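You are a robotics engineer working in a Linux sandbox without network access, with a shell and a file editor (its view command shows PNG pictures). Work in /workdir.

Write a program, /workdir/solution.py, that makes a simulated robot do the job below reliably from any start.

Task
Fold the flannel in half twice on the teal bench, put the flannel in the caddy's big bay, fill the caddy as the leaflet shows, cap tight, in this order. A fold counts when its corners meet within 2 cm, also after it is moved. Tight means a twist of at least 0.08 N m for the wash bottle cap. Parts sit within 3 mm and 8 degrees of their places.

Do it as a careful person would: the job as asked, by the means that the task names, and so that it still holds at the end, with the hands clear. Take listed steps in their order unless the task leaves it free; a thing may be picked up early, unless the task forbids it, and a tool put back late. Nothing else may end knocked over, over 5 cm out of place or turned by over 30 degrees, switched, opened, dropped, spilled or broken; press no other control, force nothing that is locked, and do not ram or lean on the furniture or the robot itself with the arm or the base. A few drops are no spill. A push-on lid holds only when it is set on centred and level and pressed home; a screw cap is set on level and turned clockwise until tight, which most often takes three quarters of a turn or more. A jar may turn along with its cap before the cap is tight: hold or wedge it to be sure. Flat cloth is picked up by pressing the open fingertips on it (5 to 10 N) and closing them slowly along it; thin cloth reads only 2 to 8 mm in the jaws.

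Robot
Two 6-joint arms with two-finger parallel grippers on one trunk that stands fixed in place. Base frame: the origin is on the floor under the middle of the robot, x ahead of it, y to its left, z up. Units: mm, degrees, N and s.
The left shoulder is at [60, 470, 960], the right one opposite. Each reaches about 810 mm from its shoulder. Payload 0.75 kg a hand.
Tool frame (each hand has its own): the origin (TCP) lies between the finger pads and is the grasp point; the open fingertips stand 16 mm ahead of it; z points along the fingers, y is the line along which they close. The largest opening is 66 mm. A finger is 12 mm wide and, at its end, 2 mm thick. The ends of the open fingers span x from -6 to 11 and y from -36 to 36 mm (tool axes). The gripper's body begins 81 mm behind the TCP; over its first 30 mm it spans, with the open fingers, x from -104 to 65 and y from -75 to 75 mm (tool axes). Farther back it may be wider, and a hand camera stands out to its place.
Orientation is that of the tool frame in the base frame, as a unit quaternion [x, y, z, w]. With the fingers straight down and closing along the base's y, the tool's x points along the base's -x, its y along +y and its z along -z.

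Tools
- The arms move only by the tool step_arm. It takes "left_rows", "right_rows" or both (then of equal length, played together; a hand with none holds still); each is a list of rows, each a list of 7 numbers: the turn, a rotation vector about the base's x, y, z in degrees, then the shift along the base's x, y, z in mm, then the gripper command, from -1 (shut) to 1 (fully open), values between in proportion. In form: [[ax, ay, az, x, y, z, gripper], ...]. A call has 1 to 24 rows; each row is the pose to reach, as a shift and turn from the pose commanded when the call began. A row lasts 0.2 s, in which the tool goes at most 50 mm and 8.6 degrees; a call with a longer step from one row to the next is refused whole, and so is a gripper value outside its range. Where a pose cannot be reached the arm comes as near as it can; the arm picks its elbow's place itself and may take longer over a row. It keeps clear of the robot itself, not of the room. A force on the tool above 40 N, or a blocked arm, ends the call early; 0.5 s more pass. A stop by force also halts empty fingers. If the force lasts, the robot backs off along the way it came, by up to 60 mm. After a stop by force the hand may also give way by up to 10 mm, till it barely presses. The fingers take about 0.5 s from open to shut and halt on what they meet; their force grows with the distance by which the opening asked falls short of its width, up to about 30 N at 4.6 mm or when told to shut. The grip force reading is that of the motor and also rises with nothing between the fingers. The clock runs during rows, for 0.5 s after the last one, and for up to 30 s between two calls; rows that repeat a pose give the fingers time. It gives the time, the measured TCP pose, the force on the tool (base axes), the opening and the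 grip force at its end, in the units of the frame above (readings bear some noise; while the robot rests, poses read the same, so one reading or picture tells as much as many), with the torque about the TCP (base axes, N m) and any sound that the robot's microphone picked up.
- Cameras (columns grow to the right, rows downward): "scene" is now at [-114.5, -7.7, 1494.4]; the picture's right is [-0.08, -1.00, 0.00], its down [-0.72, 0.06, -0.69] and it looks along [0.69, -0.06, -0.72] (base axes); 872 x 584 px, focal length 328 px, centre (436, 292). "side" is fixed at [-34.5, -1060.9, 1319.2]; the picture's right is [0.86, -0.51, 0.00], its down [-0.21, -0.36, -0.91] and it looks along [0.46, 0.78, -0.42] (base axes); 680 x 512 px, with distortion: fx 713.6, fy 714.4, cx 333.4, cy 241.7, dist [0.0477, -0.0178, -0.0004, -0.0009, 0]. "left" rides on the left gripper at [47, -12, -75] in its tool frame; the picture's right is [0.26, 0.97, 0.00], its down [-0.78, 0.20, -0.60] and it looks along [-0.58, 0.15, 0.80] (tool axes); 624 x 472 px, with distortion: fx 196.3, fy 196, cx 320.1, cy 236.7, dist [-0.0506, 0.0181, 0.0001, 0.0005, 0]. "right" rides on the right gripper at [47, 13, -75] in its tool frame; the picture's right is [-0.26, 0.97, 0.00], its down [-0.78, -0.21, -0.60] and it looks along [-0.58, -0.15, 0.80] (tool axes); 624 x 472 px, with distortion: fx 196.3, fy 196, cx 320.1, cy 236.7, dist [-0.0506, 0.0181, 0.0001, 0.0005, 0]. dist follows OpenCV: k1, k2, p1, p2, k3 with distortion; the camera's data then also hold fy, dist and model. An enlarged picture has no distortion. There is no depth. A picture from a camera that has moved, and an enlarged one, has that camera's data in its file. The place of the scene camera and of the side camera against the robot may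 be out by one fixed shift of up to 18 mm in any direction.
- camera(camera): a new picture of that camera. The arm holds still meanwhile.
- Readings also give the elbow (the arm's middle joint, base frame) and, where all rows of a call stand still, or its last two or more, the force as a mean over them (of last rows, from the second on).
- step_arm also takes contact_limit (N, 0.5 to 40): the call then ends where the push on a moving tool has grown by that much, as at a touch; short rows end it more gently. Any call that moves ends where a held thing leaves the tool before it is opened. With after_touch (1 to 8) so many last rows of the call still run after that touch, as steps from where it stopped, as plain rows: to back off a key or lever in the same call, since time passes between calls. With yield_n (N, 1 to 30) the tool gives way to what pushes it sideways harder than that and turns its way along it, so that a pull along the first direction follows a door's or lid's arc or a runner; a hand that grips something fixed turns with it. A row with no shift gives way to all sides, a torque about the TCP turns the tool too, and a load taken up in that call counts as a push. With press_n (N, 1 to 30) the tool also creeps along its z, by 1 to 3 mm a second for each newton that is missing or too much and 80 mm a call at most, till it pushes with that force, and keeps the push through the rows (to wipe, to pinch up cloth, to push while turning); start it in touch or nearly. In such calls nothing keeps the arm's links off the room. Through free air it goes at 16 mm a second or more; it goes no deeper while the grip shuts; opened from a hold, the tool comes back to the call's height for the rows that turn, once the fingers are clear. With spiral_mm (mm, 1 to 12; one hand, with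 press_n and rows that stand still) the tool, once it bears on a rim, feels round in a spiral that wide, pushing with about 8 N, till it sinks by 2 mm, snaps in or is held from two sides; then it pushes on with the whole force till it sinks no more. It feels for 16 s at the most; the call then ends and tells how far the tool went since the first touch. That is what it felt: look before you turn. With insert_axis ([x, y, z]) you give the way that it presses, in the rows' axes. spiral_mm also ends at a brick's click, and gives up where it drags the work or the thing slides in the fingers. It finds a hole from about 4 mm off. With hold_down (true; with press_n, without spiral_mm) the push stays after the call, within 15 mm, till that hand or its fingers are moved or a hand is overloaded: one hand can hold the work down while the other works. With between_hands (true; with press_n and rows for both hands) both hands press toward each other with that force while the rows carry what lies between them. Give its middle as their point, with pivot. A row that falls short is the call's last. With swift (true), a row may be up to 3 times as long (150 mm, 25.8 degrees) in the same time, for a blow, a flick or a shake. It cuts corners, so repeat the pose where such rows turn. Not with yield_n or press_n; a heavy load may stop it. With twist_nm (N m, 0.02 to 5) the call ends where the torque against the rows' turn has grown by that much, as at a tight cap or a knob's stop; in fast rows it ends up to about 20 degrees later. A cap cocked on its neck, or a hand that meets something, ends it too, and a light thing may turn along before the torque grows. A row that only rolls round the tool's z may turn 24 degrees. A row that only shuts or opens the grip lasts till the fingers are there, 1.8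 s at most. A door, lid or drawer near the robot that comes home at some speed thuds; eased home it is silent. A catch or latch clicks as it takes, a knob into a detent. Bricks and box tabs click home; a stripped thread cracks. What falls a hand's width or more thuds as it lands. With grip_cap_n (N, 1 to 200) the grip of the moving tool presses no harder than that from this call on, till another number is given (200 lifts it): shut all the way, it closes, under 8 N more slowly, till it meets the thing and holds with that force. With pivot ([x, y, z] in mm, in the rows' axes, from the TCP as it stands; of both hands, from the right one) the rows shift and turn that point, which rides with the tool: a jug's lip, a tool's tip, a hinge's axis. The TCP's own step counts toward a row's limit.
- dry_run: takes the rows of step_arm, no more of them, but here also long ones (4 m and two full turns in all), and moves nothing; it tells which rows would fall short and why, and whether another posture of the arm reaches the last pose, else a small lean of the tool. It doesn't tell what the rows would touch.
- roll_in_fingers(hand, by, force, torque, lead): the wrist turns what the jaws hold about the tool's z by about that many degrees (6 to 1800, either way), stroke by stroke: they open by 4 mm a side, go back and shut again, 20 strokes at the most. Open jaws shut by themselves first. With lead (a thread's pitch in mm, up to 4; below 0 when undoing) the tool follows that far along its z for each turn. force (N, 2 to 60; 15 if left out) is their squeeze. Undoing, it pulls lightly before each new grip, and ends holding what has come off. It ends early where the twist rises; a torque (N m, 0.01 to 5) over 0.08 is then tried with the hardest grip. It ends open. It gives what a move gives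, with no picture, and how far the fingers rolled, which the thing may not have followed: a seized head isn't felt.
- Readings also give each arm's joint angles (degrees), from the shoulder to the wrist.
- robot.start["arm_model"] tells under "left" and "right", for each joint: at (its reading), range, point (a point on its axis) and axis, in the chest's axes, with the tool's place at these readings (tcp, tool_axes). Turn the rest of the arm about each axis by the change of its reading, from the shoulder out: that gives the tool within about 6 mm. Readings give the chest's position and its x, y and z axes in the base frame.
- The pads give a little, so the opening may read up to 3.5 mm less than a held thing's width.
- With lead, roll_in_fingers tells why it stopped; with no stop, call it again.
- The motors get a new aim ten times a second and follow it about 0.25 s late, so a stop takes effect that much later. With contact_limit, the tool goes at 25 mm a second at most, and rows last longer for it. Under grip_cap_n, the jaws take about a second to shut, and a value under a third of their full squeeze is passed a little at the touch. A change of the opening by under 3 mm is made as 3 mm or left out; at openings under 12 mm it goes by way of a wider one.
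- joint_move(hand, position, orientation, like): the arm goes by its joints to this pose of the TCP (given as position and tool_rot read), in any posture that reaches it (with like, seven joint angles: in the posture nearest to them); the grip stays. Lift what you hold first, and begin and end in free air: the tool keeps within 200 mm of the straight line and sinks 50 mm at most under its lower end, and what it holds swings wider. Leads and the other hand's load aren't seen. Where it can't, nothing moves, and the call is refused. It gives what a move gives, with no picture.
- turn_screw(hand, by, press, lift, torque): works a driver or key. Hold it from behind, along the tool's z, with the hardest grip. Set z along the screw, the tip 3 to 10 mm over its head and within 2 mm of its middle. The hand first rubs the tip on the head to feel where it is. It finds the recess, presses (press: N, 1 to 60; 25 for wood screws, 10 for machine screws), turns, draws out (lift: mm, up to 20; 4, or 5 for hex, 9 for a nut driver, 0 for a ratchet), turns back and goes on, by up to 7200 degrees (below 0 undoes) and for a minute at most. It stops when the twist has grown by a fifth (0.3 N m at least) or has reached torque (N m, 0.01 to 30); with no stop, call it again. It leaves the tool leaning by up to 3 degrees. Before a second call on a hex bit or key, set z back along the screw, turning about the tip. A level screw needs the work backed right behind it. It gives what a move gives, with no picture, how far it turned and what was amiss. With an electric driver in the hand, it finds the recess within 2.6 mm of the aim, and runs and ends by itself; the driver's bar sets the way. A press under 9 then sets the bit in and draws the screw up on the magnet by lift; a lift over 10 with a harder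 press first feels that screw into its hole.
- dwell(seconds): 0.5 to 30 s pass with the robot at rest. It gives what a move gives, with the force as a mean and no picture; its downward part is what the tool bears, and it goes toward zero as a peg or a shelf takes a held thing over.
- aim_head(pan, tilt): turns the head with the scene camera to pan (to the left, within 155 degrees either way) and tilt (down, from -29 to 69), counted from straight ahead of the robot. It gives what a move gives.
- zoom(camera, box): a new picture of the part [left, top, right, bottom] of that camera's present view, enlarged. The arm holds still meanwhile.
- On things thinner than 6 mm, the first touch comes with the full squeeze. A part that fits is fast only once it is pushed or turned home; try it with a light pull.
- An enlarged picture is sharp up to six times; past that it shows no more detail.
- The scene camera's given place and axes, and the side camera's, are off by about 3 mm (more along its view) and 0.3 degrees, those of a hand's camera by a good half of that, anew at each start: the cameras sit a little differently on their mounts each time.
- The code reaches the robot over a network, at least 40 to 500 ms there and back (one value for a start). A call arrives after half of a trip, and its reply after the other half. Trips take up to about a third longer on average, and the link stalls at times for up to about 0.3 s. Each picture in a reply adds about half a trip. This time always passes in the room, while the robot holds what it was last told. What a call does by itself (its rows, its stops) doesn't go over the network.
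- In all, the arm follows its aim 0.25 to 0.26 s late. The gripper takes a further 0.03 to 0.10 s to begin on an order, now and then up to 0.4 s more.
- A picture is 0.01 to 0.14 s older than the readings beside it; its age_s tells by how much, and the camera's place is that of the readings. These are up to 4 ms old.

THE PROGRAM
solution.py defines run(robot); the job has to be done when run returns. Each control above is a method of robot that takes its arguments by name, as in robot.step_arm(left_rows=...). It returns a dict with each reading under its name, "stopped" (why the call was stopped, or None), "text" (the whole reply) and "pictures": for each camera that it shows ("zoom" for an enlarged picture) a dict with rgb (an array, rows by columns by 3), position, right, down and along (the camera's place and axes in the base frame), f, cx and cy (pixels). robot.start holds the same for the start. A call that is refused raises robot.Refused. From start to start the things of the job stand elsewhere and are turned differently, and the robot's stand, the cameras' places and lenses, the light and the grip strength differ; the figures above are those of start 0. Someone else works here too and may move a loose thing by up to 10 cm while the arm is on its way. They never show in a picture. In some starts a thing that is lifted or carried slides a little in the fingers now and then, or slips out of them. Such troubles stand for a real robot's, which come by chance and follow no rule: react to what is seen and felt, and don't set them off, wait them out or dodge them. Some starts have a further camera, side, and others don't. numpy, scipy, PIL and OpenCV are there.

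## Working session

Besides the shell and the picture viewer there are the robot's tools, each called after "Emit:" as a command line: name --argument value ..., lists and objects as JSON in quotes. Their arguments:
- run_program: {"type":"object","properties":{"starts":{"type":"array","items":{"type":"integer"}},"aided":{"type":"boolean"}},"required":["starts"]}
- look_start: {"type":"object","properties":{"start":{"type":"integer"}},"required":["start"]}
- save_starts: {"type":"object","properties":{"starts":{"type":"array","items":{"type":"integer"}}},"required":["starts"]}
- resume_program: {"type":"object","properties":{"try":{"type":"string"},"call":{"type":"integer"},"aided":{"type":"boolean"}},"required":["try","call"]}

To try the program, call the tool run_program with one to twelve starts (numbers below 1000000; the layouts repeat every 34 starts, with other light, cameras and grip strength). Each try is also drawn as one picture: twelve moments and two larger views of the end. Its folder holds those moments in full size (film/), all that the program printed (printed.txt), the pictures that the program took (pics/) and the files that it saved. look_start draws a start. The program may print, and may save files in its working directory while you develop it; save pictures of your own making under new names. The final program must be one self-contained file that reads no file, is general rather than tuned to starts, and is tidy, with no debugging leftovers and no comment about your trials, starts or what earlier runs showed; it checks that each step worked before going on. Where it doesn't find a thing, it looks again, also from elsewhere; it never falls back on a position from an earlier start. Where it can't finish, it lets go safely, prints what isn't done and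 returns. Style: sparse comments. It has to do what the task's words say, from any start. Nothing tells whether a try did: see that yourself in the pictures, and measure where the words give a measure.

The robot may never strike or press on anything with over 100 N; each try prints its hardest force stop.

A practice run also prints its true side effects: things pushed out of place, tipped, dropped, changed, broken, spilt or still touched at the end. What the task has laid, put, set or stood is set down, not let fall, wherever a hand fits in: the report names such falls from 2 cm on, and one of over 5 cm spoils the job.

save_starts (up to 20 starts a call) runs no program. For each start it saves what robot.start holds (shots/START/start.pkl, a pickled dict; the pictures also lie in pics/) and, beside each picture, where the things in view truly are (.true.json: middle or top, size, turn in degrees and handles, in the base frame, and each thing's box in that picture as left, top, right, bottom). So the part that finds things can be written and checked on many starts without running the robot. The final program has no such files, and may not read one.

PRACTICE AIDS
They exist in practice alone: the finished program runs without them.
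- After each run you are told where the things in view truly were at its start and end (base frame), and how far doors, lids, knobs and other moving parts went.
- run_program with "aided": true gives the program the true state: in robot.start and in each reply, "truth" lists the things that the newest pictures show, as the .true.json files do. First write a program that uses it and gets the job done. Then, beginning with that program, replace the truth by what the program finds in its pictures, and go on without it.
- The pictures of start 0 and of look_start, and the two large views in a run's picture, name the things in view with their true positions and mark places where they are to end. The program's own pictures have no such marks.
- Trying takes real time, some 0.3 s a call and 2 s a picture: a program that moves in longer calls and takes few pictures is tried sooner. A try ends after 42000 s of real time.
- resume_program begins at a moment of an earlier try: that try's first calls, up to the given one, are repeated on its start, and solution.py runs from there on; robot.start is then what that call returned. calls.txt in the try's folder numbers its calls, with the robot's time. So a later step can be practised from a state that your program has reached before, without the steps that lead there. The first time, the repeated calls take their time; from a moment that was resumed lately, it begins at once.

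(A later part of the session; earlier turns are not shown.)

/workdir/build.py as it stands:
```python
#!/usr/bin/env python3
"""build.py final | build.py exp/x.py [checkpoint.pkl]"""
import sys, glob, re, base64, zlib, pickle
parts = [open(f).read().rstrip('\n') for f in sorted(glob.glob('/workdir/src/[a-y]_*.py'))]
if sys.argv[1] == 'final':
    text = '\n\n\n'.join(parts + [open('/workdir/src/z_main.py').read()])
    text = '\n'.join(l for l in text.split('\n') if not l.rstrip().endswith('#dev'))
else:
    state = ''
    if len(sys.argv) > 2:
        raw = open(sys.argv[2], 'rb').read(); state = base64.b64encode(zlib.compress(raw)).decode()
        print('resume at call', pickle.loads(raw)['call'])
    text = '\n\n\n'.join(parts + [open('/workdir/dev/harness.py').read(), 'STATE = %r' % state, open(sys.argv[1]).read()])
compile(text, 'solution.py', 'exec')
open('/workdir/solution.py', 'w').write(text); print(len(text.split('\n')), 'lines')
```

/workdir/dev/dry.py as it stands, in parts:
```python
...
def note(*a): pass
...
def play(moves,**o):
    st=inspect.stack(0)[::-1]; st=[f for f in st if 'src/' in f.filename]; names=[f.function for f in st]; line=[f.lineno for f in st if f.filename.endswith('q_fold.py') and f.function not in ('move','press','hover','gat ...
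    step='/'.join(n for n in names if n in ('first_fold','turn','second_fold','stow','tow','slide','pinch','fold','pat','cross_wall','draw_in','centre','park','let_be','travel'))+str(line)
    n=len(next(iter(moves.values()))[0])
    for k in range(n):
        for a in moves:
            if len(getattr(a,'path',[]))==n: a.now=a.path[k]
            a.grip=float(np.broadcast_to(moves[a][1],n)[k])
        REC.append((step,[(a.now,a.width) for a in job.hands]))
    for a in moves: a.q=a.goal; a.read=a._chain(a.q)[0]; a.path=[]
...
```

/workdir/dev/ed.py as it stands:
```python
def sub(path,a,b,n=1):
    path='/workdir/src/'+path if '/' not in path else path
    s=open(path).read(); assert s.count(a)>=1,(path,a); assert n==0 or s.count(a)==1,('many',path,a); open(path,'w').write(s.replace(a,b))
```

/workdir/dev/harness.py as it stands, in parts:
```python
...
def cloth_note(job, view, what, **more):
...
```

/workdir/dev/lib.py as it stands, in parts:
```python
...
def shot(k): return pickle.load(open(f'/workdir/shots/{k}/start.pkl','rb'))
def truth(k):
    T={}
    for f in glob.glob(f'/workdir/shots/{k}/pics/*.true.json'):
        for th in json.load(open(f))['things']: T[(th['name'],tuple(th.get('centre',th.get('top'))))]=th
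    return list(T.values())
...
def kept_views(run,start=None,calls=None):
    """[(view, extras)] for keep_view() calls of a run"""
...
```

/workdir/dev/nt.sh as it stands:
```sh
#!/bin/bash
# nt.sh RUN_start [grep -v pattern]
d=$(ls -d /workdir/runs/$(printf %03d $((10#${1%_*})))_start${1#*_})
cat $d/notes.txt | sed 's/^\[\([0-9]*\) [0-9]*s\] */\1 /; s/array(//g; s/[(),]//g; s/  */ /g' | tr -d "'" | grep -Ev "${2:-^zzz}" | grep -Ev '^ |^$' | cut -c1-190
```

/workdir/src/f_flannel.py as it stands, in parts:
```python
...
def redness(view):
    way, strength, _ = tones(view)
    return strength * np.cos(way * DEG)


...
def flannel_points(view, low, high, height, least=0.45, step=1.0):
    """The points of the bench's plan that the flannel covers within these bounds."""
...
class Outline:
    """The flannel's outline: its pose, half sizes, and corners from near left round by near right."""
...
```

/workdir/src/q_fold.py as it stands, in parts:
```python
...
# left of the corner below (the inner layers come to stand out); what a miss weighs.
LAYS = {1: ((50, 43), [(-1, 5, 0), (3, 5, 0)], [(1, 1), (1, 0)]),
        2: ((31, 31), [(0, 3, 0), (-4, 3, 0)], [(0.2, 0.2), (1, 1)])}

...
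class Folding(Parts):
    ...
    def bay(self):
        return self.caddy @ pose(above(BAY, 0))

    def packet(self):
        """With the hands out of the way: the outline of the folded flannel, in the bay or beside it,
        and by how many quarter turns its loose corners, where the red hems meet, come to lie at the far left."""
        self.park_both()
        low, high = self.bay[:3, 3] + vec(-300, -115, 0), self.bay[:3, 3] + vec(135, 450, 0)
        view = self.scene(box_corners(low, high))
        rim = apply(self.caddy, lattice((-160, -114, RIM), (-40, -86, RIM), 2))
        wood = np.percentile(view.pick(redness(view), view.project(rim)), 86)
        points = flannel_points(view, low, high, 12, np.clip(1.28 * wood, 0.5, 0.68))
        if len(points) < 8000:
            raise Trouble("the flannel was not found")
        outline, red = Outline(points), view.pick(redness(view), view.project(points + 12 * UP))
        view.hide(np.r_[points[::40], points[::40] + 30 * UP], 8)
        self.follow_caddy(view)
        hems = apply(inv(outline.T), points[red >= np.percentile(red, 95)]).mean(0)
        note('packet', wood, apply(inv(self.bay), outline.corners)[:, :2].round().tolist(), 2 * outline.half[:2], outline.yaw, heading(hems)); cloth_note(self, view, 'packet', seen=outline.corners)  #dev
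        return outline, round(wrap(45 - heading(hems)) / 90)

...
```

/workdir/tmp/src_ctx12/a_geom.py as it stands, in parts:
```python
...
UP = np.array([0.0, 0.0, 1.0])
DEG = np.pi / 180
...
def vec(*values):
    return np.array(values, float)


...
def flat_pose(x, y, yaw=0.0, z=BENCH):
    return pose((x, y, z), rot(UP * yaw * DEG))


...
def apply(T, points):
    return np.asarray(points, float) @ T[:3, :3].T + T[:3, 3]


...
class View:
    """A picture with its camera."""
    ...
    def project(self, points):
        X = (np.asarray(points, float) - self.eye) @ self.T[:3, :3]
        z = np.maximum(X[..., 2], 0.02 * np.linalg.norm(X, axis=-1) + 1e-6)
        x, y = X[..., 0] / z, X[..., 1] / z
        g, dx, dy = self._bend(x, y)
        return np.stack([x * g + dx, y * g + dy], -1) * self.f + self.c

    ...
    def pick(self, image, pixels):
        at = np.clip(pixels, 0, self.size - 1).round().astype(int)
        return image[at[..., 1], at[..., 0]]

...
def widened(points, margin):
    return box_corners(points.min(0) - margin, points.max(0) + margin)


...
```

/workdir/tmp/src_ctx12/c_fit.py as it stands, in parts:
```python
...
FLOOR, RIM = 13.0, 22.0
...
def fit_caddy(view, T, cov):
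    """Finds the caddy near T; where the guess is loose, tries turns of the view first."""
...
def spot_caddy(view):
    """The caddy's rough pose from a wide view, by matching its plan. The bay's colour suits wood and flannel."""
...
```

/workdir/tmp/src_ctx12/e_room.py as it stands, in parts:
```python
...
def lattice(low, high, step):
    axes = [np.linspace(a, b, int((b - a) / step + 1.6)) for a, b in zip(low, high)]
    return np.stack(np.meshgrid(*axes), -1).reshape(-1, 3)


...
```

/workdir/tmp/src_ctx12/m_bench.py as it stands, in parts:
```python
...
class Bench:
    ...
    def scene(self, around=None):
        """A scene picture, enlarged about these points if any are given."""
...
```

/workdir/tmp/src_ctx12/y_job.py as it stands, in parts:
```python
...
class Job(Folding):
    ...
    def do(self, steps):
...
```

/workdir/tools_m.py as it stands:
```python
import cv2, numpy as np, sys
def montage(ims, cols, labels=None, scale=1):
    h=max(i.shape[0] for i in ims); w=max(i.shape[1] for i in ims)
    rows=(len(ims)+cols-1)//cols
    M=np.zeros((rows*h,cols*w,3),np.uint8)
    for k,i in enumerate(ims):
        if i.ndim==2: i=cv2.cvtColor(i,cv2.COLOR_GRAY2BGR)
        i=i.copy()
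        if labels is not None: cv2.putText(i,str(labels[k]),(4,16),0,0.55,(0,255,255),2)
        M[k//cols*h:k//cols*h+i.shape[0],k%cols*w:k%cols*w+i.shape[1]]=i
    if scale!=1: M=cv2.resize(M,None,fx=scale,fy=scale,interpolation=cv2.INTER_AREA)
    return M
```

```bash
cd /workdir/dev; cat > red3.py <<'E'
from lib import *
import re
dirs=sorted(set(os.path.dirname(f) for f in glob.glob('/workdir/runs/0[5-8]*/view_*.pkl')))
seen=set()
for d in dirs:
    r,s=map(int,re.findall(r'(\d+)_start(\d+)',d)[0])
    if 'packet' not in open(d+'/notes.txt').read(): continue
    if s in seen and r not in (58,66,54): continue
    vs=[(v,k) for v,k in kept_views(r,s) if k.get('what')=='packet']
    cks=sorted(glob.glob(d+"/ck_*.pkl"),key=os.path.getmtime)
    if not cks: continue
    seen.add(s)
    ck=pickle.load(open(cks[-1],"rb"))["job"]["caddy"]
    for v,k in vs[-1:]:
        v.hidden[:]=False
        red=redness(v); pk=lambda P: v.pick(red,v.project(apply(ck,P)))
        w=np.percentile(pk(lattice((-160,-114,RIM),(-40,-86,RIM),2)),86)
        wall=np.percentile(pk(lattice((159,-90,9),(159,90,20),2)),[50,98])
        m=apply(ck,(66,0,0)); out=[]
        for thr in (np.clip(1.28*w,.5,.68),.58,.62,.66):
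            pts=flannel_points(v,m+vec(-300,-115,0),m+vec(135,450,0),12,thr); o=Outline(pts) if len(pts) else None
            out.append((round(thr,2),len(pts),None if o is None else (2*o.half[:2]).round().tolist()))
            if len(out)==1 and o: f=v.pick(red,v.project(pts+12*UP))
        print(r,s,'band %.2f'%w,'wall',wall,'fl',np.percentile(f,[10,35,50,70]),out)
E
python3 red3.py; sed -n '/^def tones/,/^def /p' ../src/c_fit.py ../src/d_shapes.py
```

```text
54 22 band 0.49 wall [0.6  0.63] fl [0.43 0.69 0.7  0.72] [(np.float32(0.63), 19656, [156.0, 157.0]), (0.58, 24087, [196.0, 196.0]), (0.62, 19964, [156.0, 157.0]), (0.66, 18242, [156.0, 156.0])]
54 5 band 0.49 wall [0.6  0.63] fl [0.43 0.69 0.71 0.72] [(np.float32(0.62), 18098, [152.0, 157.0]), (0.58, 19608, [159.0, 154.0]), (0.62, 18136, [152.0, 157.0]), (0.66, 17412, [152.0, 157.0])]
54 6 band 0.50 wall [0.59 0.62] fl [0.44 0.7  0.71 0.72] [(np.float32(0.64), 19409, [158.0, 157.0]), (0.58, 20927, [160.0, 159.0]), (0.62, 20124, [157.0, 158.0]), (0.66, 18413, [157.0, 157.0])]
58 13 band 0.48 wall [0.59 0.62] fl [0.44 0.69 0.7  0.72] [(np.float32(0.62), 20427, [156.0, 154.0]), (0.58, 23946, [184.0, 185.0]), (0.62, 20403, [156.0, 154.0]), (0.66, 19050, [155.0, 153.0])]
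58 5 band 0.46 wall [0.6  0.63] fl [0.41 0.68 0.7  0.71] [(np.float32(0.58), 22499, [197.0, 169.0]), (0.58, 22874, [196.0, 171.0]), (0.62, 21409, [198.0, 167.0]), (0.66, 19146, [197.0, 167.0])]
58 7 band 0.50 wall [0.59 0.98] fl [0.44 0.69 0.7  0.71] [(np.float32(0.64), 20360, [160.0, 154.0]), (0.58, 24411, [175.0, 184.0]), (0.62, 20781, [161.0, 154.0]), (0.66, 19218, [160.0, 154.0])]
66 13 band 0.49 wall [0.59 0.62] fl [0.42 0.68 0.69 0.71] [(np.float32(0.62), 20666, [158.0, 169.0]), (0.58, 24688, [174.0, 192.0]), (0.62, 20699, [158.0, 169.0]), (0.66, 18650, [156.0, 167.0])]
66 5 band 0.49 wall [0.61 0.65] fl [0.42 0.68 0.7  0.71] [(np.float32(0.62), 25995, [178.0, 194.0]), (0.58, 31146, [188.0, 199.0]), (0.62, 26158, [181.0, 194.0]), (0.66, 24180, [175.0, 193.0])]
def tones(view):
    """Each pixel against the teal bench: the direction and the size of its change in log(R/G) and log(B/G),
    and its change in log(G)."""
    if not hasattr(view, "tones"):
        level = np.log(cv2.GaussianBlur(view.rgb.astype(np.float32), (0, 0), 0.7) + 12)
        t = np.dstack([level[..., 0] - level[..., 1], level[..., 2] - level[..., 1], level[..., 1]])
        some, teal = t[::4, ::4].reshape(-1, 3), vec(-0.22, -0.07, 4.9)
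        bench = some[(np.abs(some - teal) < (0.15, 0.12, 0.5)).all(1)]
        t -= (np.median(bench, 0) if len(bench) > len(some) / 12 else teal).astype(np.float32)
        view.tones = np.degrees(np.arctan2(t[..., 1], t[..., 0])), np.hypot(t[..., 0], t[..., 1]), t[..., 2]
    return view.tones


def coloured(view, colour):
```

```bash
cd /workdir/dev; cat > red4.py <<'E'
from lib import *
for s in range(34):
    st=shot(s); v=View(st['pictures']['scene']); T=truth(s)
    f=[t for t in T if t['name']=='flannel'][0]; c=[t for t in T if t['name']=='record care caddy'][0]
    C=np.array(f['centre']); red=redness(v)
    P=C+lattice((-90,-90,0),(90,90,0),3)
    x=v.pick(red,v.project(P))
    ck=flat_pose(*c['centre'][:2],0)
    sc,rough=spot_caddy(v); fit=fit_caddy(v,rough,np.diag(vec(12,12,11,.35*DEG,.35*DEG,2*DEG)**2))
    pk=lambda P: v.pick(red,v.project(apply(fit.T,P)))
    wall=np.percentile(pk(lattice((159,-90,9),(159,90,20),2)),[50,90]); floor=np.percentile(pk(lattice((0,-80,8),(150,80,8),4)),[50,95])
    print(s,np.percentile(x,[35,50,70,85]),'wall',wall,'floor',floor,'share %.2f'%fit.share)
E
python3 red4.py
```

```text
0 [0.59 0.68 0.71 0.72] wall [0.61 0.67] floor [0.52 0.53] share 0.92
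1 [0.59 0.69 0.72 0.72] wall [0.58 0.61] floor [0.52 0.53] share 0.83
2 [0.6  0.69 0.71 0.72] wall [0.61 0.63] floor [0.51 0.53] share 0.90
3 [0.56 0.66 0.71 0.72] wall [0.59 0.62] floor [0.52 0.54] share 0.93
4 [0.58 0.68 0.71 0.72] wall [0.6  0.64] floor [0.51 0.53] share 0.82
5 [0.59 0.69 0.71 0.72] wall [0.6  0.63] floor [0.52 0.53] share 0.73
6 [0.57 0.67 0.71 0.72] wall [0.59 0.63] floor [0.52 0.53] share 0.79
7 [0.59 0.69 0.71 0.72] wall [0.59 0.62] floor [0.52 0.53] share 0.81
8 [0.59 0.69 0.71 0.72] wall [0.59 0.62] floor [0.51 0.54] share 0.75
9 [0.6  0.68 0.7  0.71] wall [0.6  0.62] floor [0.51 0.53] share 0.86
10 [0.6  0.7  0.72 0.72] wall [0.59 0.62] floor [0.53 0.55] share 0.82
11 [0.57 0.66 0.71 0.72] wall [0.58 0.62] floor [0.52 0.54] share 0.88
12 [0.59 0.68 0.7  0.7 ] wall [0.59 0.63] floor [0.51 0.52] share 0.82
13 [0.59 0.69 0.71 0.72] wall [0.59 0.62] floor [0.51 0.53] share 0.76
14 [0.56 0.67 0.71 0.72] wall [0.56 0.6 ] floor [0.52 0.54] share 0.71
15 [0.58 0.68 0.7  0.71] wall [0.59 0.61] floor [0.52 0.54] share 0.84
16 [0.58 0.68 0.72 0.73] wall [0.6  0.64] floor [0.53 0.54] share 0.71
17 [0.59 0.69 0.71 0.71] wall [0.59 0.62] floor [0.52 0.53] share 0.86
18 [0.57 0.66 0.7  0.71] wall [0.57 0.6 ] floor [0.51 0.53] share 0.91
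19 [0.59 0.69 0.71 0.71] wall [0.63 0.68] floor [0.51 0.53] share 0.83
20 [0.58 0.69 0.72 0.72] wall [0.59 0.61] floor [0.52 0.54] share 0.83
21 [0.58 0.68 0.72 0.72] wall [0.57 0.6 ] floor [0.52 0.54] share 0.77
22 [0.58 0.68 0.71 0.71] wall [0.6  0.64] floor [0.51 0.53] share 0.81
23 [0.58 0.68 0.72 0.72] wall [0.52 0.58] floor [0.52 0.54] share 0.74
24 [0.57 0.66 0.7  0.7 ] wall [0.58 0.61] floor [0.51 0.52] share 0.83
25 [0.57 0.67 0.71 0.73] wall [0.58 0.63] floor [0.53 0.55] share 0.71
26 [0.6  0.69 0.71 0.72] wall [0.59 0.61] floor [0.52 0.54] share 0.84
27 [0.58 0.68 0.71 0.71] wall [0.59 0.62] floor [0.51 0.53] share 0.84
28 [0.46 0.57 0.69 0.71] wall [0.59 0.62] floor [0.51 0.54] share 0.75
29 [0.59 0.69 0.72 0.72] wall [0.6  0.63] floor [0.52 0.54] share 0.81
30 [0.61 0.7  0.72 0.72] wall [0.59 0.62] floor [0.53 0.55] share 0.88
31 [0.59 0.68 0.7  0.71] wall [0.6  0.62] floor [0.51 0.53] share 0.78
32 [0.59 0.69 0.71 0.72] wall [0.59 0.62] floor [0.52 0.54] share 0.88
33 [0.59 0.69 0.71 0.72] wall [0.59 0.61] floor [0.51 0.53] share 0.83
```

```bash
cd /workdir/dev; python3 - <<'E'
from ed import sub
sub('q_fold.py','''        rim = apply(self.caddy, lattice((-160, -114, RIM), (-40, -86, RIM), 2))
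        wood = np.percentile(view.pick(redness(view), view.project(rim)), 86)
        points = flannel_points(view, low, high, 12, np.clip(1.28 * wood, 0.5, 0.68))
''','''        points = flannel_points(view, low, high, 12, 0.65)
''')
sub('q_fold.py',"note('packet', wood, apply","note('packet', apply")
E
cd ..; cat > exp/f8.py <<'E'
def experiment(job):
    steps = job.steps()
    job.do(steps[job.caddy is not None:3])
E
cat dev/dry.py | head -80; ./build.py exp/f8.py
```

```text
# kinematic dry run of the cloth phase for each layout: least clearances by step
from lib import *
import inspect
from scipy.spatial import cKDTree
def note(*a): pass
REC=[]
def body(w): return np.r_[hand_points(w),lattice((-116,-22,-138),(-62,22,-94),11),lattice((-30,-35,-200),(30,35,-100),15),lattice((-19,-76,-100),(19,76,-73),12)]
_cmd=Arm.commands
def commands(self,path,trim=False):
    self.path=list(path); return _cmd(self,path,False)
Arm.commands=commands
def play(moves,**o):
    st=inspect.stack(0)[::-1]; st=[f for f in st if 'src/' in f.filename]; names=[f.function for f in st]; line=[f.lineno for f in st if f.filename.endswith('q_fold.py') and f.function not in ('move','press','hover','gather')][-1:]
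    step='/'.join(n for n in names if n in ('first_fold','turn','second_fold','stow','tow','slide','pinch','fold','pat','cross_wall','draw_in','centre','park','let_be','travel'))+str(line)
    n=len(next(iter(moves.values()))[0])
    for k in range(n):
        for a in moves:
            if len(getattr(a,'path',[]))==n: a.now=a.path[k]
            a.grip=float(np.broadcast_to(moves[a][1],n)[k])
        REC.append((step,[(a.now,a.width) for a in job.hands]))
    for a in moves: a.q=a.goal; a.read=a._chain(a.q)[0]; a.path=[]
import lib; lib.play=play; lib.note=note; lib.tip_height=lambda a:0
Arm.width=property(lambda a:max(3,33*(a.grip+1)))
Arm.value=lambda a,n: vec(0,0,20) if 'force' in n else np.array(a.reply[f"{a.side}_{n}"],float)
Arm.sync=lambda a:None
def rect(T,a,b):
    return Outline(apply(T,lattice((-a,-b,0),(a,b,0),3)))
class Pat:
    corners=SQUARE*HALF; middles=np.array([[0,HALF,0],[0,-HALF,0]])
    def find(s,view,guess,*a): return guess,1.0
    def patch(s,*a): return s.corners
class Dry(Job):
    def scene(s,*a): return None
    def corner(s,arm,guess,ahead,inward,layers,inset=14):
        return None if inspect.stack(0)[1].function=='left_behind' else guess
    def parked(s):
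        for a in s.hands: s.park(a)
    def flannel(s,h): s.parked(); return None,s.state
    def packet(s): s.parked(); return s.state,s.quarters
    def tow(s,arm,spot,shift,h): Job.tow(s,arm,spot,shift,h); s.state=Outline(s.state.points+shift)
    def slide(s,o,end,spots): Job.slide(s,o,end,spots); s.state=rect(end,*o.half[:2]); s.quarters=0
    def fold(s,o,layers,*a):
        Job.fold(s,o,layers,*a); _,far,edge=s.lane
        s.state=rect(flat_pose(far-75,edge+o.half[1]-3),75,o.half[1]); s.quarters=1
    def cross_wall(s,o): Job.cross_wall(s,o); s.state=rect(s.bay@pose((0,20,0)),75,80)
    def centre(s,o): Job.centre(s,o); s.state=rect(s.bay,75,75)
seen=set()
for k in (map(int,sys.argv[1:]) if sys.argv[1:] else range(34)):
    tr={t['name']:t for t in truth(k)}; c=tr['record care caddy']['centre']; key=(round(c[0]/10),round(c[1]/10))
    if key in seen and not sys.argv[1:]: continue
    seen.add(key)
    f=Fake(); f.start=shot(k); job=Dry(f); job.caddy=flat_pose(c[0],c[1]); job.area=job.caddy[:3,3]; job.pattern=Pat()
    job.leaflet=spot_leaflet(View(f.start["pictures"]["scene"]),job.caddy)
    for a in job.hands: a.rest(); a.now=a.aim
    P=np.array(tr['flannel']['own_corners'],float); o=Outline(P); job.state=rect(o.T,156,154)
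    REC.clear(); job.first_fold(); job.second_fold(); job.stow()
    solids=caddy_solids(job.caddy); slab=Solid(flat_pose(-115,0),300,700,-100,95)
    res={}
    for step,hands in REC:
        if 'park' in step or os.environ.get('ONLY','') not in step: continue
        pts=[apply(T,body(w)) for T,w in hands]; up=[apply(T,body(w)[body(w)[:,2]<-55]) for T,w in hands]
        d=dict(hh=cKDTree(pts[0]).query(pts[1],distance_upper_bound=60)[0].min() if norm(hands[0][0][:3,3]-hands[1][0][:3,3])<260 else 99)
        for s,p,u,(T,w),a in zip('LR',pts,up,hands,job.hands):
            d[s+'caddy']=min(x.distance(p).min() for x in solids) if T[2,3]<BENCH+120 else 99
            d[s+'leaf']=Solid(job.leaflet@pose((90,0,0)),90,214,0,310).distance(p).min(); d[s+'slab']=slab.distance(p).min(); d[s+'low']=u[:,2].min()-BENCH; d[s+'reach']=8-a.stretch(T)
        for n,v in d.items(): res.setdefault(step,{})[n]=min(res.get(step,{}).get(n,99),v)
    print(k,c[:2])
    for step,d in res.items():
        bad={n:round(v) for n,v in d.items() if v<(16 if 'low' in n else 7.5 if 'reach' in n else 9)}
        if bad: print('    ',step,bad)
2247 lines
```

Emit:
run_program --starts '[22,13]' --aided true

```text
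start 22: the program ran to its end; ended at 399 s after 212 calls; force stops 0; side effects: none; picture: runs/082_start22/film.png
truly, at the start (base frame, mm): flannel middle [457.0, 353.0, 741.0], its own corners [[275.0, 479.0, 741.0], [329.0, 183.0, 741.0], [629.0, 231.0, 741.0], [575.0, 528.0, 743.0]], 100% lying open; teal bench top [570.0, 130.0, 740.0], turned -90.0 degrees; caddy's big bay top [501.0, -20.0, 748.0], turned -90.0 degrees; velvet record brush middle [435.0, -164.0, 758.0], turned -8.0 degrees; record wash bottle middle [445.0, -243.0, 780.0], turned -81.0 degrees; record weight middle [620.0, -204.0, 758.0], turned 111.0 degrees; spindle adapter middle [417.0, -315.0, 749.0], turned 29.0 degrees; spindle adapter middle [609.0, -391.0, 749.0], turned 157.0 degrees; stylus brush middle [498.0, -343.0, 760.0], turned 39.0 degrees; wash bottle cap middle [339.0, -261.0, 749.0], turned 100.0 degrees; record care caddy middle [435.0, -20.0, 761.0], turned -90.0 degrees; brush stand middle [545.0, -185.0, 749.0], turned 180.0 degrees
truly, at the end (base frame, mm): flannel middle [499.0, -24.0, 753.0], its own corners [[577.0, 50.0, 749.0], [571.0, 53.0, 751.0], [572.0, 42.0, 761.0], [573.0, 34.0, 749.0]], 27% lying open; teal bench top [570.0, 130.0, 740.0], turned -90.0 degrees; caddy's big bay top [501.0, -20.0, 748.0], turned -90.0 degrees; velvet record brush middle [435.0, -164.0, 758.0], turned -8.0 degrees; record wash bottle middle [445.0, -243.0, 780.0], turned -81.0 degrees; record weight middle [620.0, -204.0, 758.0], turned 111.0 degrees; spindle adapter middle [417.0, -315.0, 749.0], turned 29.0 degrees; spindle adapter middle [609.0, -391.0, 749.0], turned 157.0 degrees; stylus brush middle [498.0, -343.0, 760.0], turned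 39.0 degrees; wash bottle cap middle [339.0, -261.0, 749.0], turned 100.0 degrees; brush stand middle [545.0, -185.0, 749.0], turned 180.0 degrees

start 13: the program ran to its end; ended at 343 s after 181 calls; force stops 0; side effects: none; picture: runs/082_start13/film.png
truly, at the start (base frame, mm): flannel middle [407.0, 221.0, 741.0], its own corners [[224.0, 346.0, 741.0], [281.0, 50.0, 741.0], [580.0, 100.0, 741.0], [523.0, 397.0, 743.0]], 100% lying open; teal bench top [520.0, 80.0, 740.0], turned -90.0 degrees; caddy's big bay top [451.0, -70.0, 748.0], turned -90.0 degrees; velvet record brush middle [253.0, -323.0, 758.0], turned 102.0 degrees; record wash bottle middle [326.0, -277.0, 780.0], turned -84.0 degrees; record weight middle [357.0, -422.0, 758.0], turned 125.0 degrees; spindle adapter middle [404.0, -323.0, 749.0], turned 5.0 degrees; spindle adapter middle [646.0, -256.0, 749.0], turned -81.0 degrees; stylus brush middle [387.0, -259.0, 760.0], turned 34.0 degrees; wash bottle cap middle [611.0, -397.0, 749.0], turned 51.0 degrees; brush stand middle [495.0, -235.0, 749.0], turned 180.0 degrees; record care caddy middle [385.0, -70.0, 761.0], turned -90.0 degrees; leaflet middle [683.0, 13.0, 873.0], turned -87.0 degrees
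truly, at the end (base frame, mm): flannel middle [448.0, -78.0, 753.0], its own corners [[520.0, 1.0, 749.0], [509.0, 7.0, 754.0], [513.0, -5.0, 761.0], [520.0, -11.0, 749.0]], 27% lying open; teal bench top [520.0, 80.0, 740.0], turned -90.0 degrees; caddy's big bay top [451.0, -70.0, 748.0], turned -90.0 degrees; velvet record brush middle [253.0, -323.0, 758.0], turned 102.0 degrees; record wash bottle middle [326.0, -277.0, 780.0], turned -84.0 degrees; record weight middle [357.0, -422.0, 758.0], turned 125.0 degrees; spindle adapter middle [404.0, -323.0, 749.0], turned 5.0 degrees; spindle adapter middle [646.0, -256.0, 749.0], turned -81.0 degrees; stylus brush middle [387.0, -259.0, 760.0], turned 34.0 degrees; wash bottle cap middle [611.0, -397.0, 749.0], turned 51.0 degrees; brush stand middle [495.0, -235.0, 749.0], turned 180.0 degrees
```

```bash
cd /workdir/dev; python3 corners.py 082_22 082_13; ./nt.sh 082_22 'press|sight|tips|shut|TRUE' | cut -c1-200
```

```text
== 082_22
078 unrolled  A-B [-9  6 15]  D-C [-8 -8 16]
083 flannel   A-B [-9  6 15]  D-C [-8 -8 16]
095 flannel   A-B [-4  6 12]  D-C [-5 -7 16]
139 unrolled  A[ 3 8 0]        D[ -7 17 2]      C[ -7 7 16]      zB 1 max 19 (2d 18)
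144 flannel   A[ 3 8 0]        D[ -7 17 2]      C[ -7 7 16]      zB 1 max 19 (2d 18)
145 packet    A[ 3 8 0]        D[ -7 17 2]      C[ -7 7 16]      zB 1 max 19 (2d 18)
165 packet    A[ 3 8 0]        D[ -6 18 1]      C[ -5 6 15]      zB 1 max 19 (2d 19)
185 packet    A[ 3 9 0]        D[ -4 20 2]      C[ -4 9 13]      zB 1 max 20 (2d 20)
204 pressed   A[ 2 11 0]       D[ -6 18 1]      C[ -2 5 10]      zB 1 max 19 (2d 19)
212 packet    A[ 3 16 0]       D[ -3 19 2]      C[ -1 8 12]      zB 9 max 19 (2d 19)
== 082_13
069 unrolled  A-B [-15   5  15]  D-C [-11  -8  17]
074 flannel   A-B [-15   5  15]  D-C [-11  -8  17]
086 flannel   A-B [-7  7 13]  D-C [-5 -8 15]
115 unrolled  A[ 0 6 0]        D[ -11 23  3]    C[ -8 5 17]      zB 2 max 26 (2d 25)
120 flannel   A[ 0 6 0]        D[ -11 23  3]    C[ -8 5 17]      zB 2 max 26 (2d 25)
121 packet    A[ 0 6 0]        D[ -11 23  3]    C[ -8 5 17]      zB 2 max 26 (2d 25)
138 packet    A[ 2 7 0]        D[ -9 24 4]      C[ -7 9 16]      zB 1 max 26 (2d 25)
155 packet    A[ 0 8 0]        D[ -10 24  4]    C[ -7 10 15]     zB 1 max 27 (2d 26)
173 pressed   A[ 1 7 0]        D[ -10 19  0]    C[ -6 4 5]       zB 1 max 21 (2d 21)
181 packet    A[ 1 12 0]       D[ -10 19  5]    C[ -7 6 12]      zB 9 max 22 (2d 21)
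7 survey 0.79 0.91 975 [433.8 -22.2 755.25] [-0.07 0.08 -0.02]
31 CHECKPOINT cal
32 outline [[273.0 474.0] [327.0 181.0] [625.0 229.0] [573.0 524.0]] [315.09 307.29] 9.76
36 towed [ 0. -78. 0.] [-4.4 5.6 8.9] 0.24
40 outline [[267.0 394.0] [331.0 102.0] [627.0 163.0] [562.0 455.0]] [312.68 308.1 ] 12.06
44 towed [15.11 0. 0. ] [-8.1 -0.4 10.9] 1.30
48 outline [[282.0 409.0] [331.0 113.0] [629.0 157.0] [582.0 453.0]] [314.85 307.88] 8.79
51 corner left [283.54 411.05] [1.74 2.25]
52 corner right [331.49 111.28] [ 0.68 -1.52]
59 pinched 2.90 2.50 []
62 corner left [432.18 412.29] [-4. -9.6]
63 corner right [427.24 109.48] [ -5.4 -14.5]
65 corner left [434.28 410.19] [ 2.1 -2.1]
66 corner right [427.24 108.78] [ 0. -0.7]
67 crease -143.13 0.83 [6.89 5.95]
67 over [[-10.9 2.6] [-4.4 -1.7]] -7.67 1.13
70 corner left [433.93 410.54] [ 0.7 -0.7]
71 corner right [427.24 109.13] [ 0. -0.]
72 crease -144.16 0.83 [0.9 5.66]
72 over [[0.6 -1.0] [0.2 -4.8]] 0.44 -0.17
72 CHECKPOINT over1
78 CHECKPOINT fold1
83 outline [[291.0 414.0] [290.0 110.0] [427.0 113.0] [431.0 421.0]] [149.68 310.79] 0.32
89 slid [left [-8.8 3.5 5.9] right [ 2.5 5.8 -0.6]]
90 CHECKPOINT turned
95 outline [[293.0 259.0] [300.0 115.0] [607.0 140.0] [592.0 279.0]] [311.72 154.11] 4.31
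99 corner left [290.32 254.28] [-2.48 -4.52]
100 corner right [302.1 113.27] [ 2.29 -1.53]
105 corner left None
106 corner right None
106 pinched 4.00 3.20 []
109 corner left [449.52 254.71] [ 10. -15.9]
110 corner right [431.29 108.2 ] [ -2.6 -10.3]
113 corner left [436.92 261.01] [-2.6 -9.6]
114 corner right [415.19 114.5 ] [-18.7 -4. ]
116 corner left None
117 corner right [415.19 112.4 ] [ 0. -2.1]
118 crease -140.28 0.67 [-1.97 9.92]
118 over [[-6.2 -13.9] [-16.1 -10.1]] -8.43 -4.59
121 corner left [432.02 263.81] [-4.9 2.8]
122 corner right [415.19 112.75] [ 0. -0.7]
123 crease -145.72 0.72 [ 8.75 13.37]
123 over [[-3.9 0.1] [3.7 -0.1]] 3.05 0.24
126 corner left [431.67 263.11] [-2.8 0.7]
127 corner right [415.19 111.7 ] [ 0. -1.4]
128 crease -143.89 0.71 [10.81 16.86]
128 over [[-8.7 2.9] [3.9 0.8]] 2.42 0.71
131 corner left [432.37 262.06] [-0.7 -0.7]
132 corner right [414.49 111.7 ] [-0.7 -0.7]
133 crease -141.55 0.69 [ 7.93 18.26]
133 over [[-11.0 -0.6] [-0.9 -2.2]] -0.12 -0.70
133 CHECKPOINT over2
139 CHECKPOINT fold2
144 outline [[300.0 280.0] [272.0 132.0] [422.0 118.0] [448.0 261.0]] [156.39 157.3 ] -8.40
145 follow 0.93 855 [-0.03 -0.05 -0. -0.02 0.01 -0.02]
145 packet [[-191.0 299.0] [-231.0 153.0] [-83.0 140.0] [-58.0 279.0]] [153.98 152.79] -9.82 -72.91
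153 slid [left [ 6.2 -0.6 1.3] right [ -7.1 -10.7 8.4]]
165 follow 0.94 857 [ 0. 0. -0. -0.02 0.01 -0. ]
165 packet [[-198.0 307.0] [-230.0 168.0] [-89.0 122.0] [-59.0 262.0]] [150.25 158.46] -15.31 50.71
173 slid [left [-7.8 0.7 8.9] right [-1.7 -1.8 8.6]]
185 follow 0.94 858 [-0. 0. 0.01 -0.02 0.01 0. ]
185 packet [[-119.0 303.0] [-134.0 162.0] [16.0 136.0] [23.0 279.0]] [159.11 149.37] -7.13 54.88
185 CHECKPOINT beside
194 crease 2.90
198 CHECKPOINT draped
212 follow 0.94 824 [-0.05 0.01 0.09 -0.02 0.02 -0. ]
212 packet [[-78.0 66.0] [-66.0 -65.0] [75.0 -87.0] [72.0 69.0]] [157.07 159.9 ] -0.40 68.97
212 CHECKPOINT stowed
212 END wall 728.54 cpu 14.89
```

```bash
cd /workdir/dev; cat corners.py; for r in 047_14 054_6 054_5 054_22 055_6 058_13 058_5 058_7 066_13 066_5 066_22 078_7 080_7 081_7; do python3 corners.py $r 2>/dev/null | awk 'NR==1 || !seen[substr($0,5,9)]++ {print} END{print}' | cut -c1-100; done
```

```text
"""corners.py RUN_start ...: true corners relative to B, in the cloth's frame (p: outward along fold-1 direction, q: outward along fold-2 direction, z)"""
from lib import *
import re,ast
for spec in sys.argv[1:]:
    r,s=spec.split('_'); d=run_dir(int(r),int(s)); print('==',spec)
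    for f in sorted(glob.glob(d+'/view_*.pkl')):
        k=pickle.load(open(f,'rb'))
        if k.get('what') not in ('flannel','packet','unrolled','pressed','patted','look'): continue
        t=[t for t in k.get('truth') or [] if t['name']=='flannel']
        if not t: continue
        t=t[0]; A,D,C,B=P=np.array(t['own_corners']); c=np.array(t['centre'])
        if norm(A-B)>150: continue
        if norm(B-C)>150:
            q=unit((B-C)*(1,1,0)); p=np.cross(q,UP); p*=np.sign(p@((B+C)/2-c))
            print(f[-7:-4],'%-9s'%k['what'],'A-B',np.round([(A-B)@p,(A-B)@q,A[2]-B[2]]).astype(int),' D-C',np.round([(D-C)@p,-(D-C)@q,D[2]-C[2]]).astype(int))
        else:
            e=unit((P.mean(0)-c)*(1,1,0)); p=rot(UP*-45*DEG)@e; q=rot(UP*45*DEG)@e
            F=np.array([p,q,UP]); Dm=np.linalg.norm(P[:,None]-P[None],axis=2); D2=np.linalg.norm((P[:,None]-P[None])[...,:2],axis=2)
            print(f[-7:-4],'%-9s'%k['what'],*[n+str(np.round(F@(X-B)).astype(int)).replace('[','[ ').replace('  ',' ').ljust(15) for n,X in zip('ADC',(A,D,C))],'zB %.0f max %.0f (2d %.0f)'%(B[2]-BENCH,Dm.max(),D2.max()))
== 047_14
089 flannel   A-B [ 0 -3 10]  D-C [-10  -2   9]
124 flannel   A[ 0 1 2]        D[ -13  7  8]    C[ -1 1 11]      zB 2 max 16 (2d 14)
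== 054_6
072 flannel   A-B [0 0 9]  D-C [ -5 -11  14]
116 packet    A[ 3 5 1]        D[ -1 17 0]      C[ 1 3 17]       zB 1 max 22 (2d 17)
143 pressed   A[ 3 5 1]        D[ 0 18 0]       C[ -1 10 9]      zB 1 max 18 (2d 18)
159 packet    A[ 6 1 1]        D[ 1 7 3]        C[  7 -11 13]    zB 9 max 21 (2d 18)
== 054_5
083 flannel   A-B [-9 -1 16]  D-C [ -1 -10  12]
134 packet    A[ 8 3 5]        D[ 0 12 7]       C[ 7 2 15]       zB 1 max 17 (2d 13)
217 packet    A[ 8 3 5]        D[ 0 11 7]       C[ 7 2 14]       zB 1 max 16 (2d 12)
== 054_22
104 flannel   A-B [0 0 8]  D-C [-7 -4 13]
153 packet    A[ 3 0 2]        D[ -8 5 13]      C[ 4 -2 12]      zB 1 max 16 (2d 14)
182 pressed   A[ 4 1 2]        D[ -6 9 13]      C[ 2 2 10]       zB 1 max 17 (2d 13)
199 packet    A[ 6 0 1]        D[ -3 1 14]      C[ 9 -8 14]      zB 9 max 19 (2d 15)
== 055_6
077 flannel   A-B [-7 -1 15]  D-C [ -4 -11  14]
122 packet    A[ 5 0 1]        D[ -1 12 0]      C[ 2 1 13]       zB 1 max 17 (2d 13)
122 packet    A[ 5 0 1]        D[ -1 12 0]      C[ 2 1 13]       zB 1 max 17 (2d 13)
== 058_13
077 unrolled  A-B [-6  0 16]  D-C [ -2 -19   7]
090 flannel   A-B [-6  1 16]  D-C [ -4 -18   7]
147 packet    A[ 53 17 0]      D[ 47 25 13]     C[ 49 17 11]     zB 1 max 56 (2d 56)
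200 pressed   A[ 40 22 0]      D[ 31 31 6]      C[ 33 18 4]      zB 1 max 45 (2d 45)
277 packet    A[ 39 5 0]       D[ 34 -2 15]     C[ 36 -15  6]    zB 9 max 40 (2d 39)
== 058_5
079 unrolled  A-B [3 4 2]  D-C [  1 -10  14]
092 flannel   A-B [7 3 1]  D-C [  2 -10  13]
184 packet    A[ 13 2 0]       D[ 6 14 1]       C[ 7 2 13]       zB 1 max 17 (2d 15)
237 pressed   A[ 13 4 0]       D[ 6 15 0]       C[ 7 8 5]        zB 1 max 17 (2d 17)
483 packet    A[ 14 3 0]       D[ 9 16 2]       C[ 13 -7 15]     zB 9 max 27 (2d 24)
== 058_7
081 unrolled  A-B [-6 -1 16]  D-C [-2 -6 12]
094 flannel   A-B [-6 -2 16]  D-C [-3 -6 12]
153 packet    A[ 8 5 2]        D[ 8 15 10]      C[ 7 6 12]       zB 1 max 20 (2d 17)
212 pressed   A[ 7 5 1]        D[ 5 14 5]       C[ 6 5 6]        zB 1 max 16 (2d 15)
220 packet    A[ 8 3 2]        D[ 6 3 10]       C[  9 -12 11]    zB 9 max 19 (2d 16)
== 066_13
068 unrolled  A-B [-12  -1  15]  D-C [ -2 -11  13]
073 patted    A-B [-2 -3  9]  D-C [ -1 -11  13]
083 flannel   A-B [-1 -3  8]  D-C [ -1 -10  13]
152 packet    A[ 4 7 1]        D[ -4 23 8]      C[ -6 11 9]      zB 2 max 25 (2d 24)
203 pressed   A[ 5 8 0]        D[ -7 26 1]      C[ -8 16 12]     zB 1 max 27 (2d 27)
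211 packet    A[ 5 4 2]        D[ -6 23 10]     C[ -2 4 11]      zB 9 max 26 (2d 24)
== 066_5
064 unrolled  A-B [-8  3 14]  D-C [-13 -22  11]
069 patted    A-B [-9  3 14]  D-C [-13 -21  11]
079 flannel   A-B [-9  3 14]  D-C [-13 -20  11]
151 packet    A[ 3 4 8]        D[ -45 99 -1]    C[ -63 86 14]    zB 2 max 109 (2d 109)
205 pressed   A[ 9 5 5]        D[ -32 80 -10]   C[ -48 72  1]    zB 11 max 88 (2d 88)
264 packet    A[ 10 4 6]       D[ -34 93  0]    C[ -39 73 14]    zB 9 max 99 (2d 99)
== 066_22
== 066_22
== 078_7
212 look      A[ 7 6 1]        D[ 5 16 5]       C[ 7 5 7]        zB 1 max 17 (2d 17)
216 look      A[ 8 8 1]        D[ 6 17 10]      C[ 9 2 12]       zB 9 max 20 (2d 18)
== 080_7
219 packet    A[ 4 10 2]       D[ 1 18 10]      C[ 4 3 12]       zB 9 max 21 (2d 18)
225 look      A[ 5 10 2]       D[ 2 18 10]      C[ 4 3 12]       zB 9 max 21 (2d 18)
242 look      A[ 5 10 2]       D[ 2 18 10]      C[ 4 3 12]       zB 9 max 21 (2d 18)
== 081_7
220 packet    A[ 4 10 2]       D[ 1 18 10]      C[ 4 3 12]       zB 9 max 21 (2d 18)
227 look      A[ 4 10 0]       D[ 0 19 1]       C[ 2 2 3]        zB 8 max 19 (2d 19)
245 look      A[ 5 10 2]       D[ 0 19 8]       C[ 3 4 10]       zB 9 max 21 (2d 19)
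```

```bash
cd /workdir/dev; python3 - <<'E'
from ed import sub
sub('q_fold.py','''LAYS = {1: ((50, 43), [(-1, 5, 0), (3, 5, 0)], [(1, 1), (1, 0)]),
        2: ((31, 31), [(0, 3, 0), (-4, 3, 0)], [(0.2, 0.2), (1, 1)])}''','''LAYS = {1: ((50, 43), [(-1, -1, 0), (3, -1, 0)], [(1, 1), (1, 0)]),
        2: ((31, 31), [(0, 0, 0), (-4, 0, 0)], [(0.2, 0.2), (1, 1)])}''')
E
cd ..; cat > exp/all.py <<'E'
def experiment(job):
    job.do(job.steps()[job.caddy is not None:])
    cloth_note(job, job.scene(widened(job.bay[None, :3, 3], 240)), 'packet')
E
./build.py exp/all.py
```

```text
2247 lines
```

Emit:
run_program --starts '[39,47,63]' --aided true

```text
start 39: the program ran to its end; ended at 577 s after 354 calls; force stops 0; side effects: none; picture: runs/083_start39/film.png
truly, at the start (base frame, mm): flannel middle [511.0, 173.0, 741.0], its own corners [[325.0, 294.0, 741.0], [388.0, -1.0, 741.0], [686.0, 56.0, 741.0], [624.0, 351.0, 743.0]], 100% lying open; teal bench top [670.0, -20.0, 740.0], turned -90.0 degrees; caddy's big bay top [601.0, -170.0, 748.0], turned -90.0 degrees; velvet record brush middle [376.0, -417.0, 758.0], turned 109.0 degrees; record wash bottle middle [774.0, -379.0, 780.0], turned -127.0 degrees; record weight middle [617.0, -405.0, 758.0], turned -59.0 degrees; spindle adapter middle [705.0, -391.0, 749.0], turned -115.0 degrees; spindle adapter middle [483.0, -492.0, 749.0], turned -58.0 degrees; stylus brush middle [503.0, -429.0, 760.0], turned -48.0 degrees; wash bottle cap middle [541.0, -360.0, 749.0], turned -131.0 degrees; record care caddy middle [535.0, -170.0, 761.0], turned -90.0 degrees; brush stand middle [645.0, -335.0, 749.0], turned 180.0 degrees
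truly, at the end (base frame, mm): flannel middle [592.0, -176.0, 753.0], its own corners [[660.0, -104.0, 750.0], [655.0, -88.0, 750.0], [654.0, -100.0, 762.0], [656.0, -107.0, 749.0]], 27% lying open; teal bench top [670.0, -20.0, 740.0], turned -90.0 degrees; caddy's big bay top [602.0, -170.0, 748.0], turned -90.0 degrees; velvet record brush middle [405.0, -133.0, 772.0], turned -90.0 degrees; record wash bottle middle [774.0, -379.0, 780.0], turned -127.0 degrees; record weight middle [467.0, -110.0, 772.0], turned -15.0 degrees; spindle adapter middle [467.0, -174.0, 781.0], turned -86.0 degrees; spindle adapter middle [468.0, -174.0, 763.0], turned -58.0 degrees; stylus brush middle [473.0, -234.0, 774.0], turned -17.0 degrees; wash bottle cap middle [541.0, -360.0, 749.0], turned -131.0 degrees; brush stand middle [645.0, -335.0, 749.0], turned 180.0 degrees; record care caddy middle [535.0, -170.0, 761.0], turned -90.0 degrees
Not done: fill the caddy; screw the cap on tight (the right hand did not get there)

start 47: the program ran to its end; ended at 704 s after 383 calls; force stops 0; side effects: none; picture: runs/083_start47/film.png
truly, at the start (base frame, mm): flannel middle [407.0, 221.0, 741.0], its own corners [[224.0, 346.0, 741.0], [281.0, 50.0, 741.0], [580.0, 100.0, 741.0], [523.0, 397.0, 743.0]], 100% lying open; teal bench top [520.0, 80.0, 740.0], turned -90.0 degrees; caddy's big bay top [451.0, -70.0, 748.0], turned -90.0 degrees; velvet record brush middle [253.0, -323.0, 758.0], turned 102.0 degrees; record wash bottle middle [326.0, -277.0, 780.0], turned -84.0 degrees; record weight middle [357.0, -422.0, 758.0], turned 125.0 degrees; spindle adapter middle [404.0, -323.0, 749.0], turned 5.0 degrees; spindle adapter middle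 [646.0, -256.0, 749.0], turned -81.0 degrees; stylus brush middle [387.0, -259.0, 760.0], turned 34.0 degrees; wash bottle cap middle [611.0, -397.0, 749.0], turned 51.0 degrees; brush stand middle [495.0, -235.0, 749.0], turned 180.0 degrees; record care caddy middle [385.0, -70.0, 761.0], turned -90.0 degrees
truly, at the end (base frame, mm): flannel middle [452.0, -81.0, 753.0], its own corners [[525.0, -6.0, 751.0], [520.0, -3.0, 759.0], [522.0, -18.0, 760.0], [522.0, -14.0, 749.0]], 26% lying open; teal bench top [520.0, 80.0, 740.0], turned -90.0 degrees; caddy's big bay top [451.0, -70.0, 748.0], turned -90.0 degrees; velvet record brush middle [255.0, -34.0, 772.0], turned -90.0 degrees; record wash bottle middle [258.0, -135.0, 794.0], turned 0.0 degrees; record weight middle [317.0, -10.0, 772.0], turned 168.0 degrees; spindle adapter middle [317.0, -74.0, 763.0], turned 95.0 degrees; spindle adapter middle [316.0, -74.0, 781.0], turned -98.0 degrees; stylus brush middle [323.0, -134.0, 774.0], turned 49.0 degrees; wash bottle cap middle [258.0, -135.0, 829.0], turned 111.0 degrees; brush stand middle [495.0, -235.0, 749.0], turned 180.0 degrees

start 63: the program ran to its end; ended at 793 s after 371 calls; force stops 0; side effects: none; picture: runs/083_start63/film.png
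truly, at the start (base frame, mm): flannel middle [504.0, 295.0, 741.0], its own corners [[400.0, 491.0, 741.0], [312.0, 202.0, 741.0], [600.0, 107.0, 741.0], [689.0, 396.0, 743.0]], 100% lying open; teal bench top [620.0, 80.0, 740.0], turned -90.0 degrees; caddy's big bay top [551.0, -70.0, 748.0], turned -90.0 degrees; velvet record brush middle [423.0, -326.0, 758.0], turned -174.0 degrees; record wash bottle middle [437.0, -256.0, 780.0], turned 109.0 degrees; record weight middle [337.0, -250.0, 758.0], turned -115.0 degrees; spindle adapter middle [545.0, -431.0, 749.0], turned 11.0 degrees; spindle adapter middle [527.0, -244.0, 749.0], turned -9.0 degrees; stylus brush middle [650.0, -312.0, 760.0], turned -111.0 degrees; wash bottle cap middle [413.0, -438.0, 749.0], turned -100.0 degrees; record care caddy middle [485.0, -70.0, 761.0], turned -90.0 degrees; brush stand middle [595.0, -235.0, 749.0], turned 180.0 degrees
truly, at the end (base frame, mm): flannel middle [545.0, -70.0, 752.0], its own corners [[618.0, 6.0, 750.0], [613.0, 10.0, 751.0], [618.0, -8.0, 762.0], [611.0, -1.0, 749.0]], 27% lying open; teal bench top [620.0, 80.0, 740.0], turned -90.0 degrees; caddy's big bay top [552.0, -70.0, 748.0], turned -90.0 degrees; velvet record brush middle [356.0, -33.0, 772.0], turned -90.0 degrees; record wash bottle middle [358.0, -133.0, 794.0], turned 179.0 degrees; record weight middle [417.0, -9.0, 772.0], turned -118.0 degrees; spindle adapter middle [418.0, -73.0, 781.0], turned 57.0 degrees; spindle adapter middle [418.0, -73.0, 763.0], turned 30.0 degrees; stylus brush middle [424.0, -133.0, 774.0], turned -81.0 degrees; wash bottle cap middle [358.0, -133.0, 829.0], turned -58.0 degrees
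```

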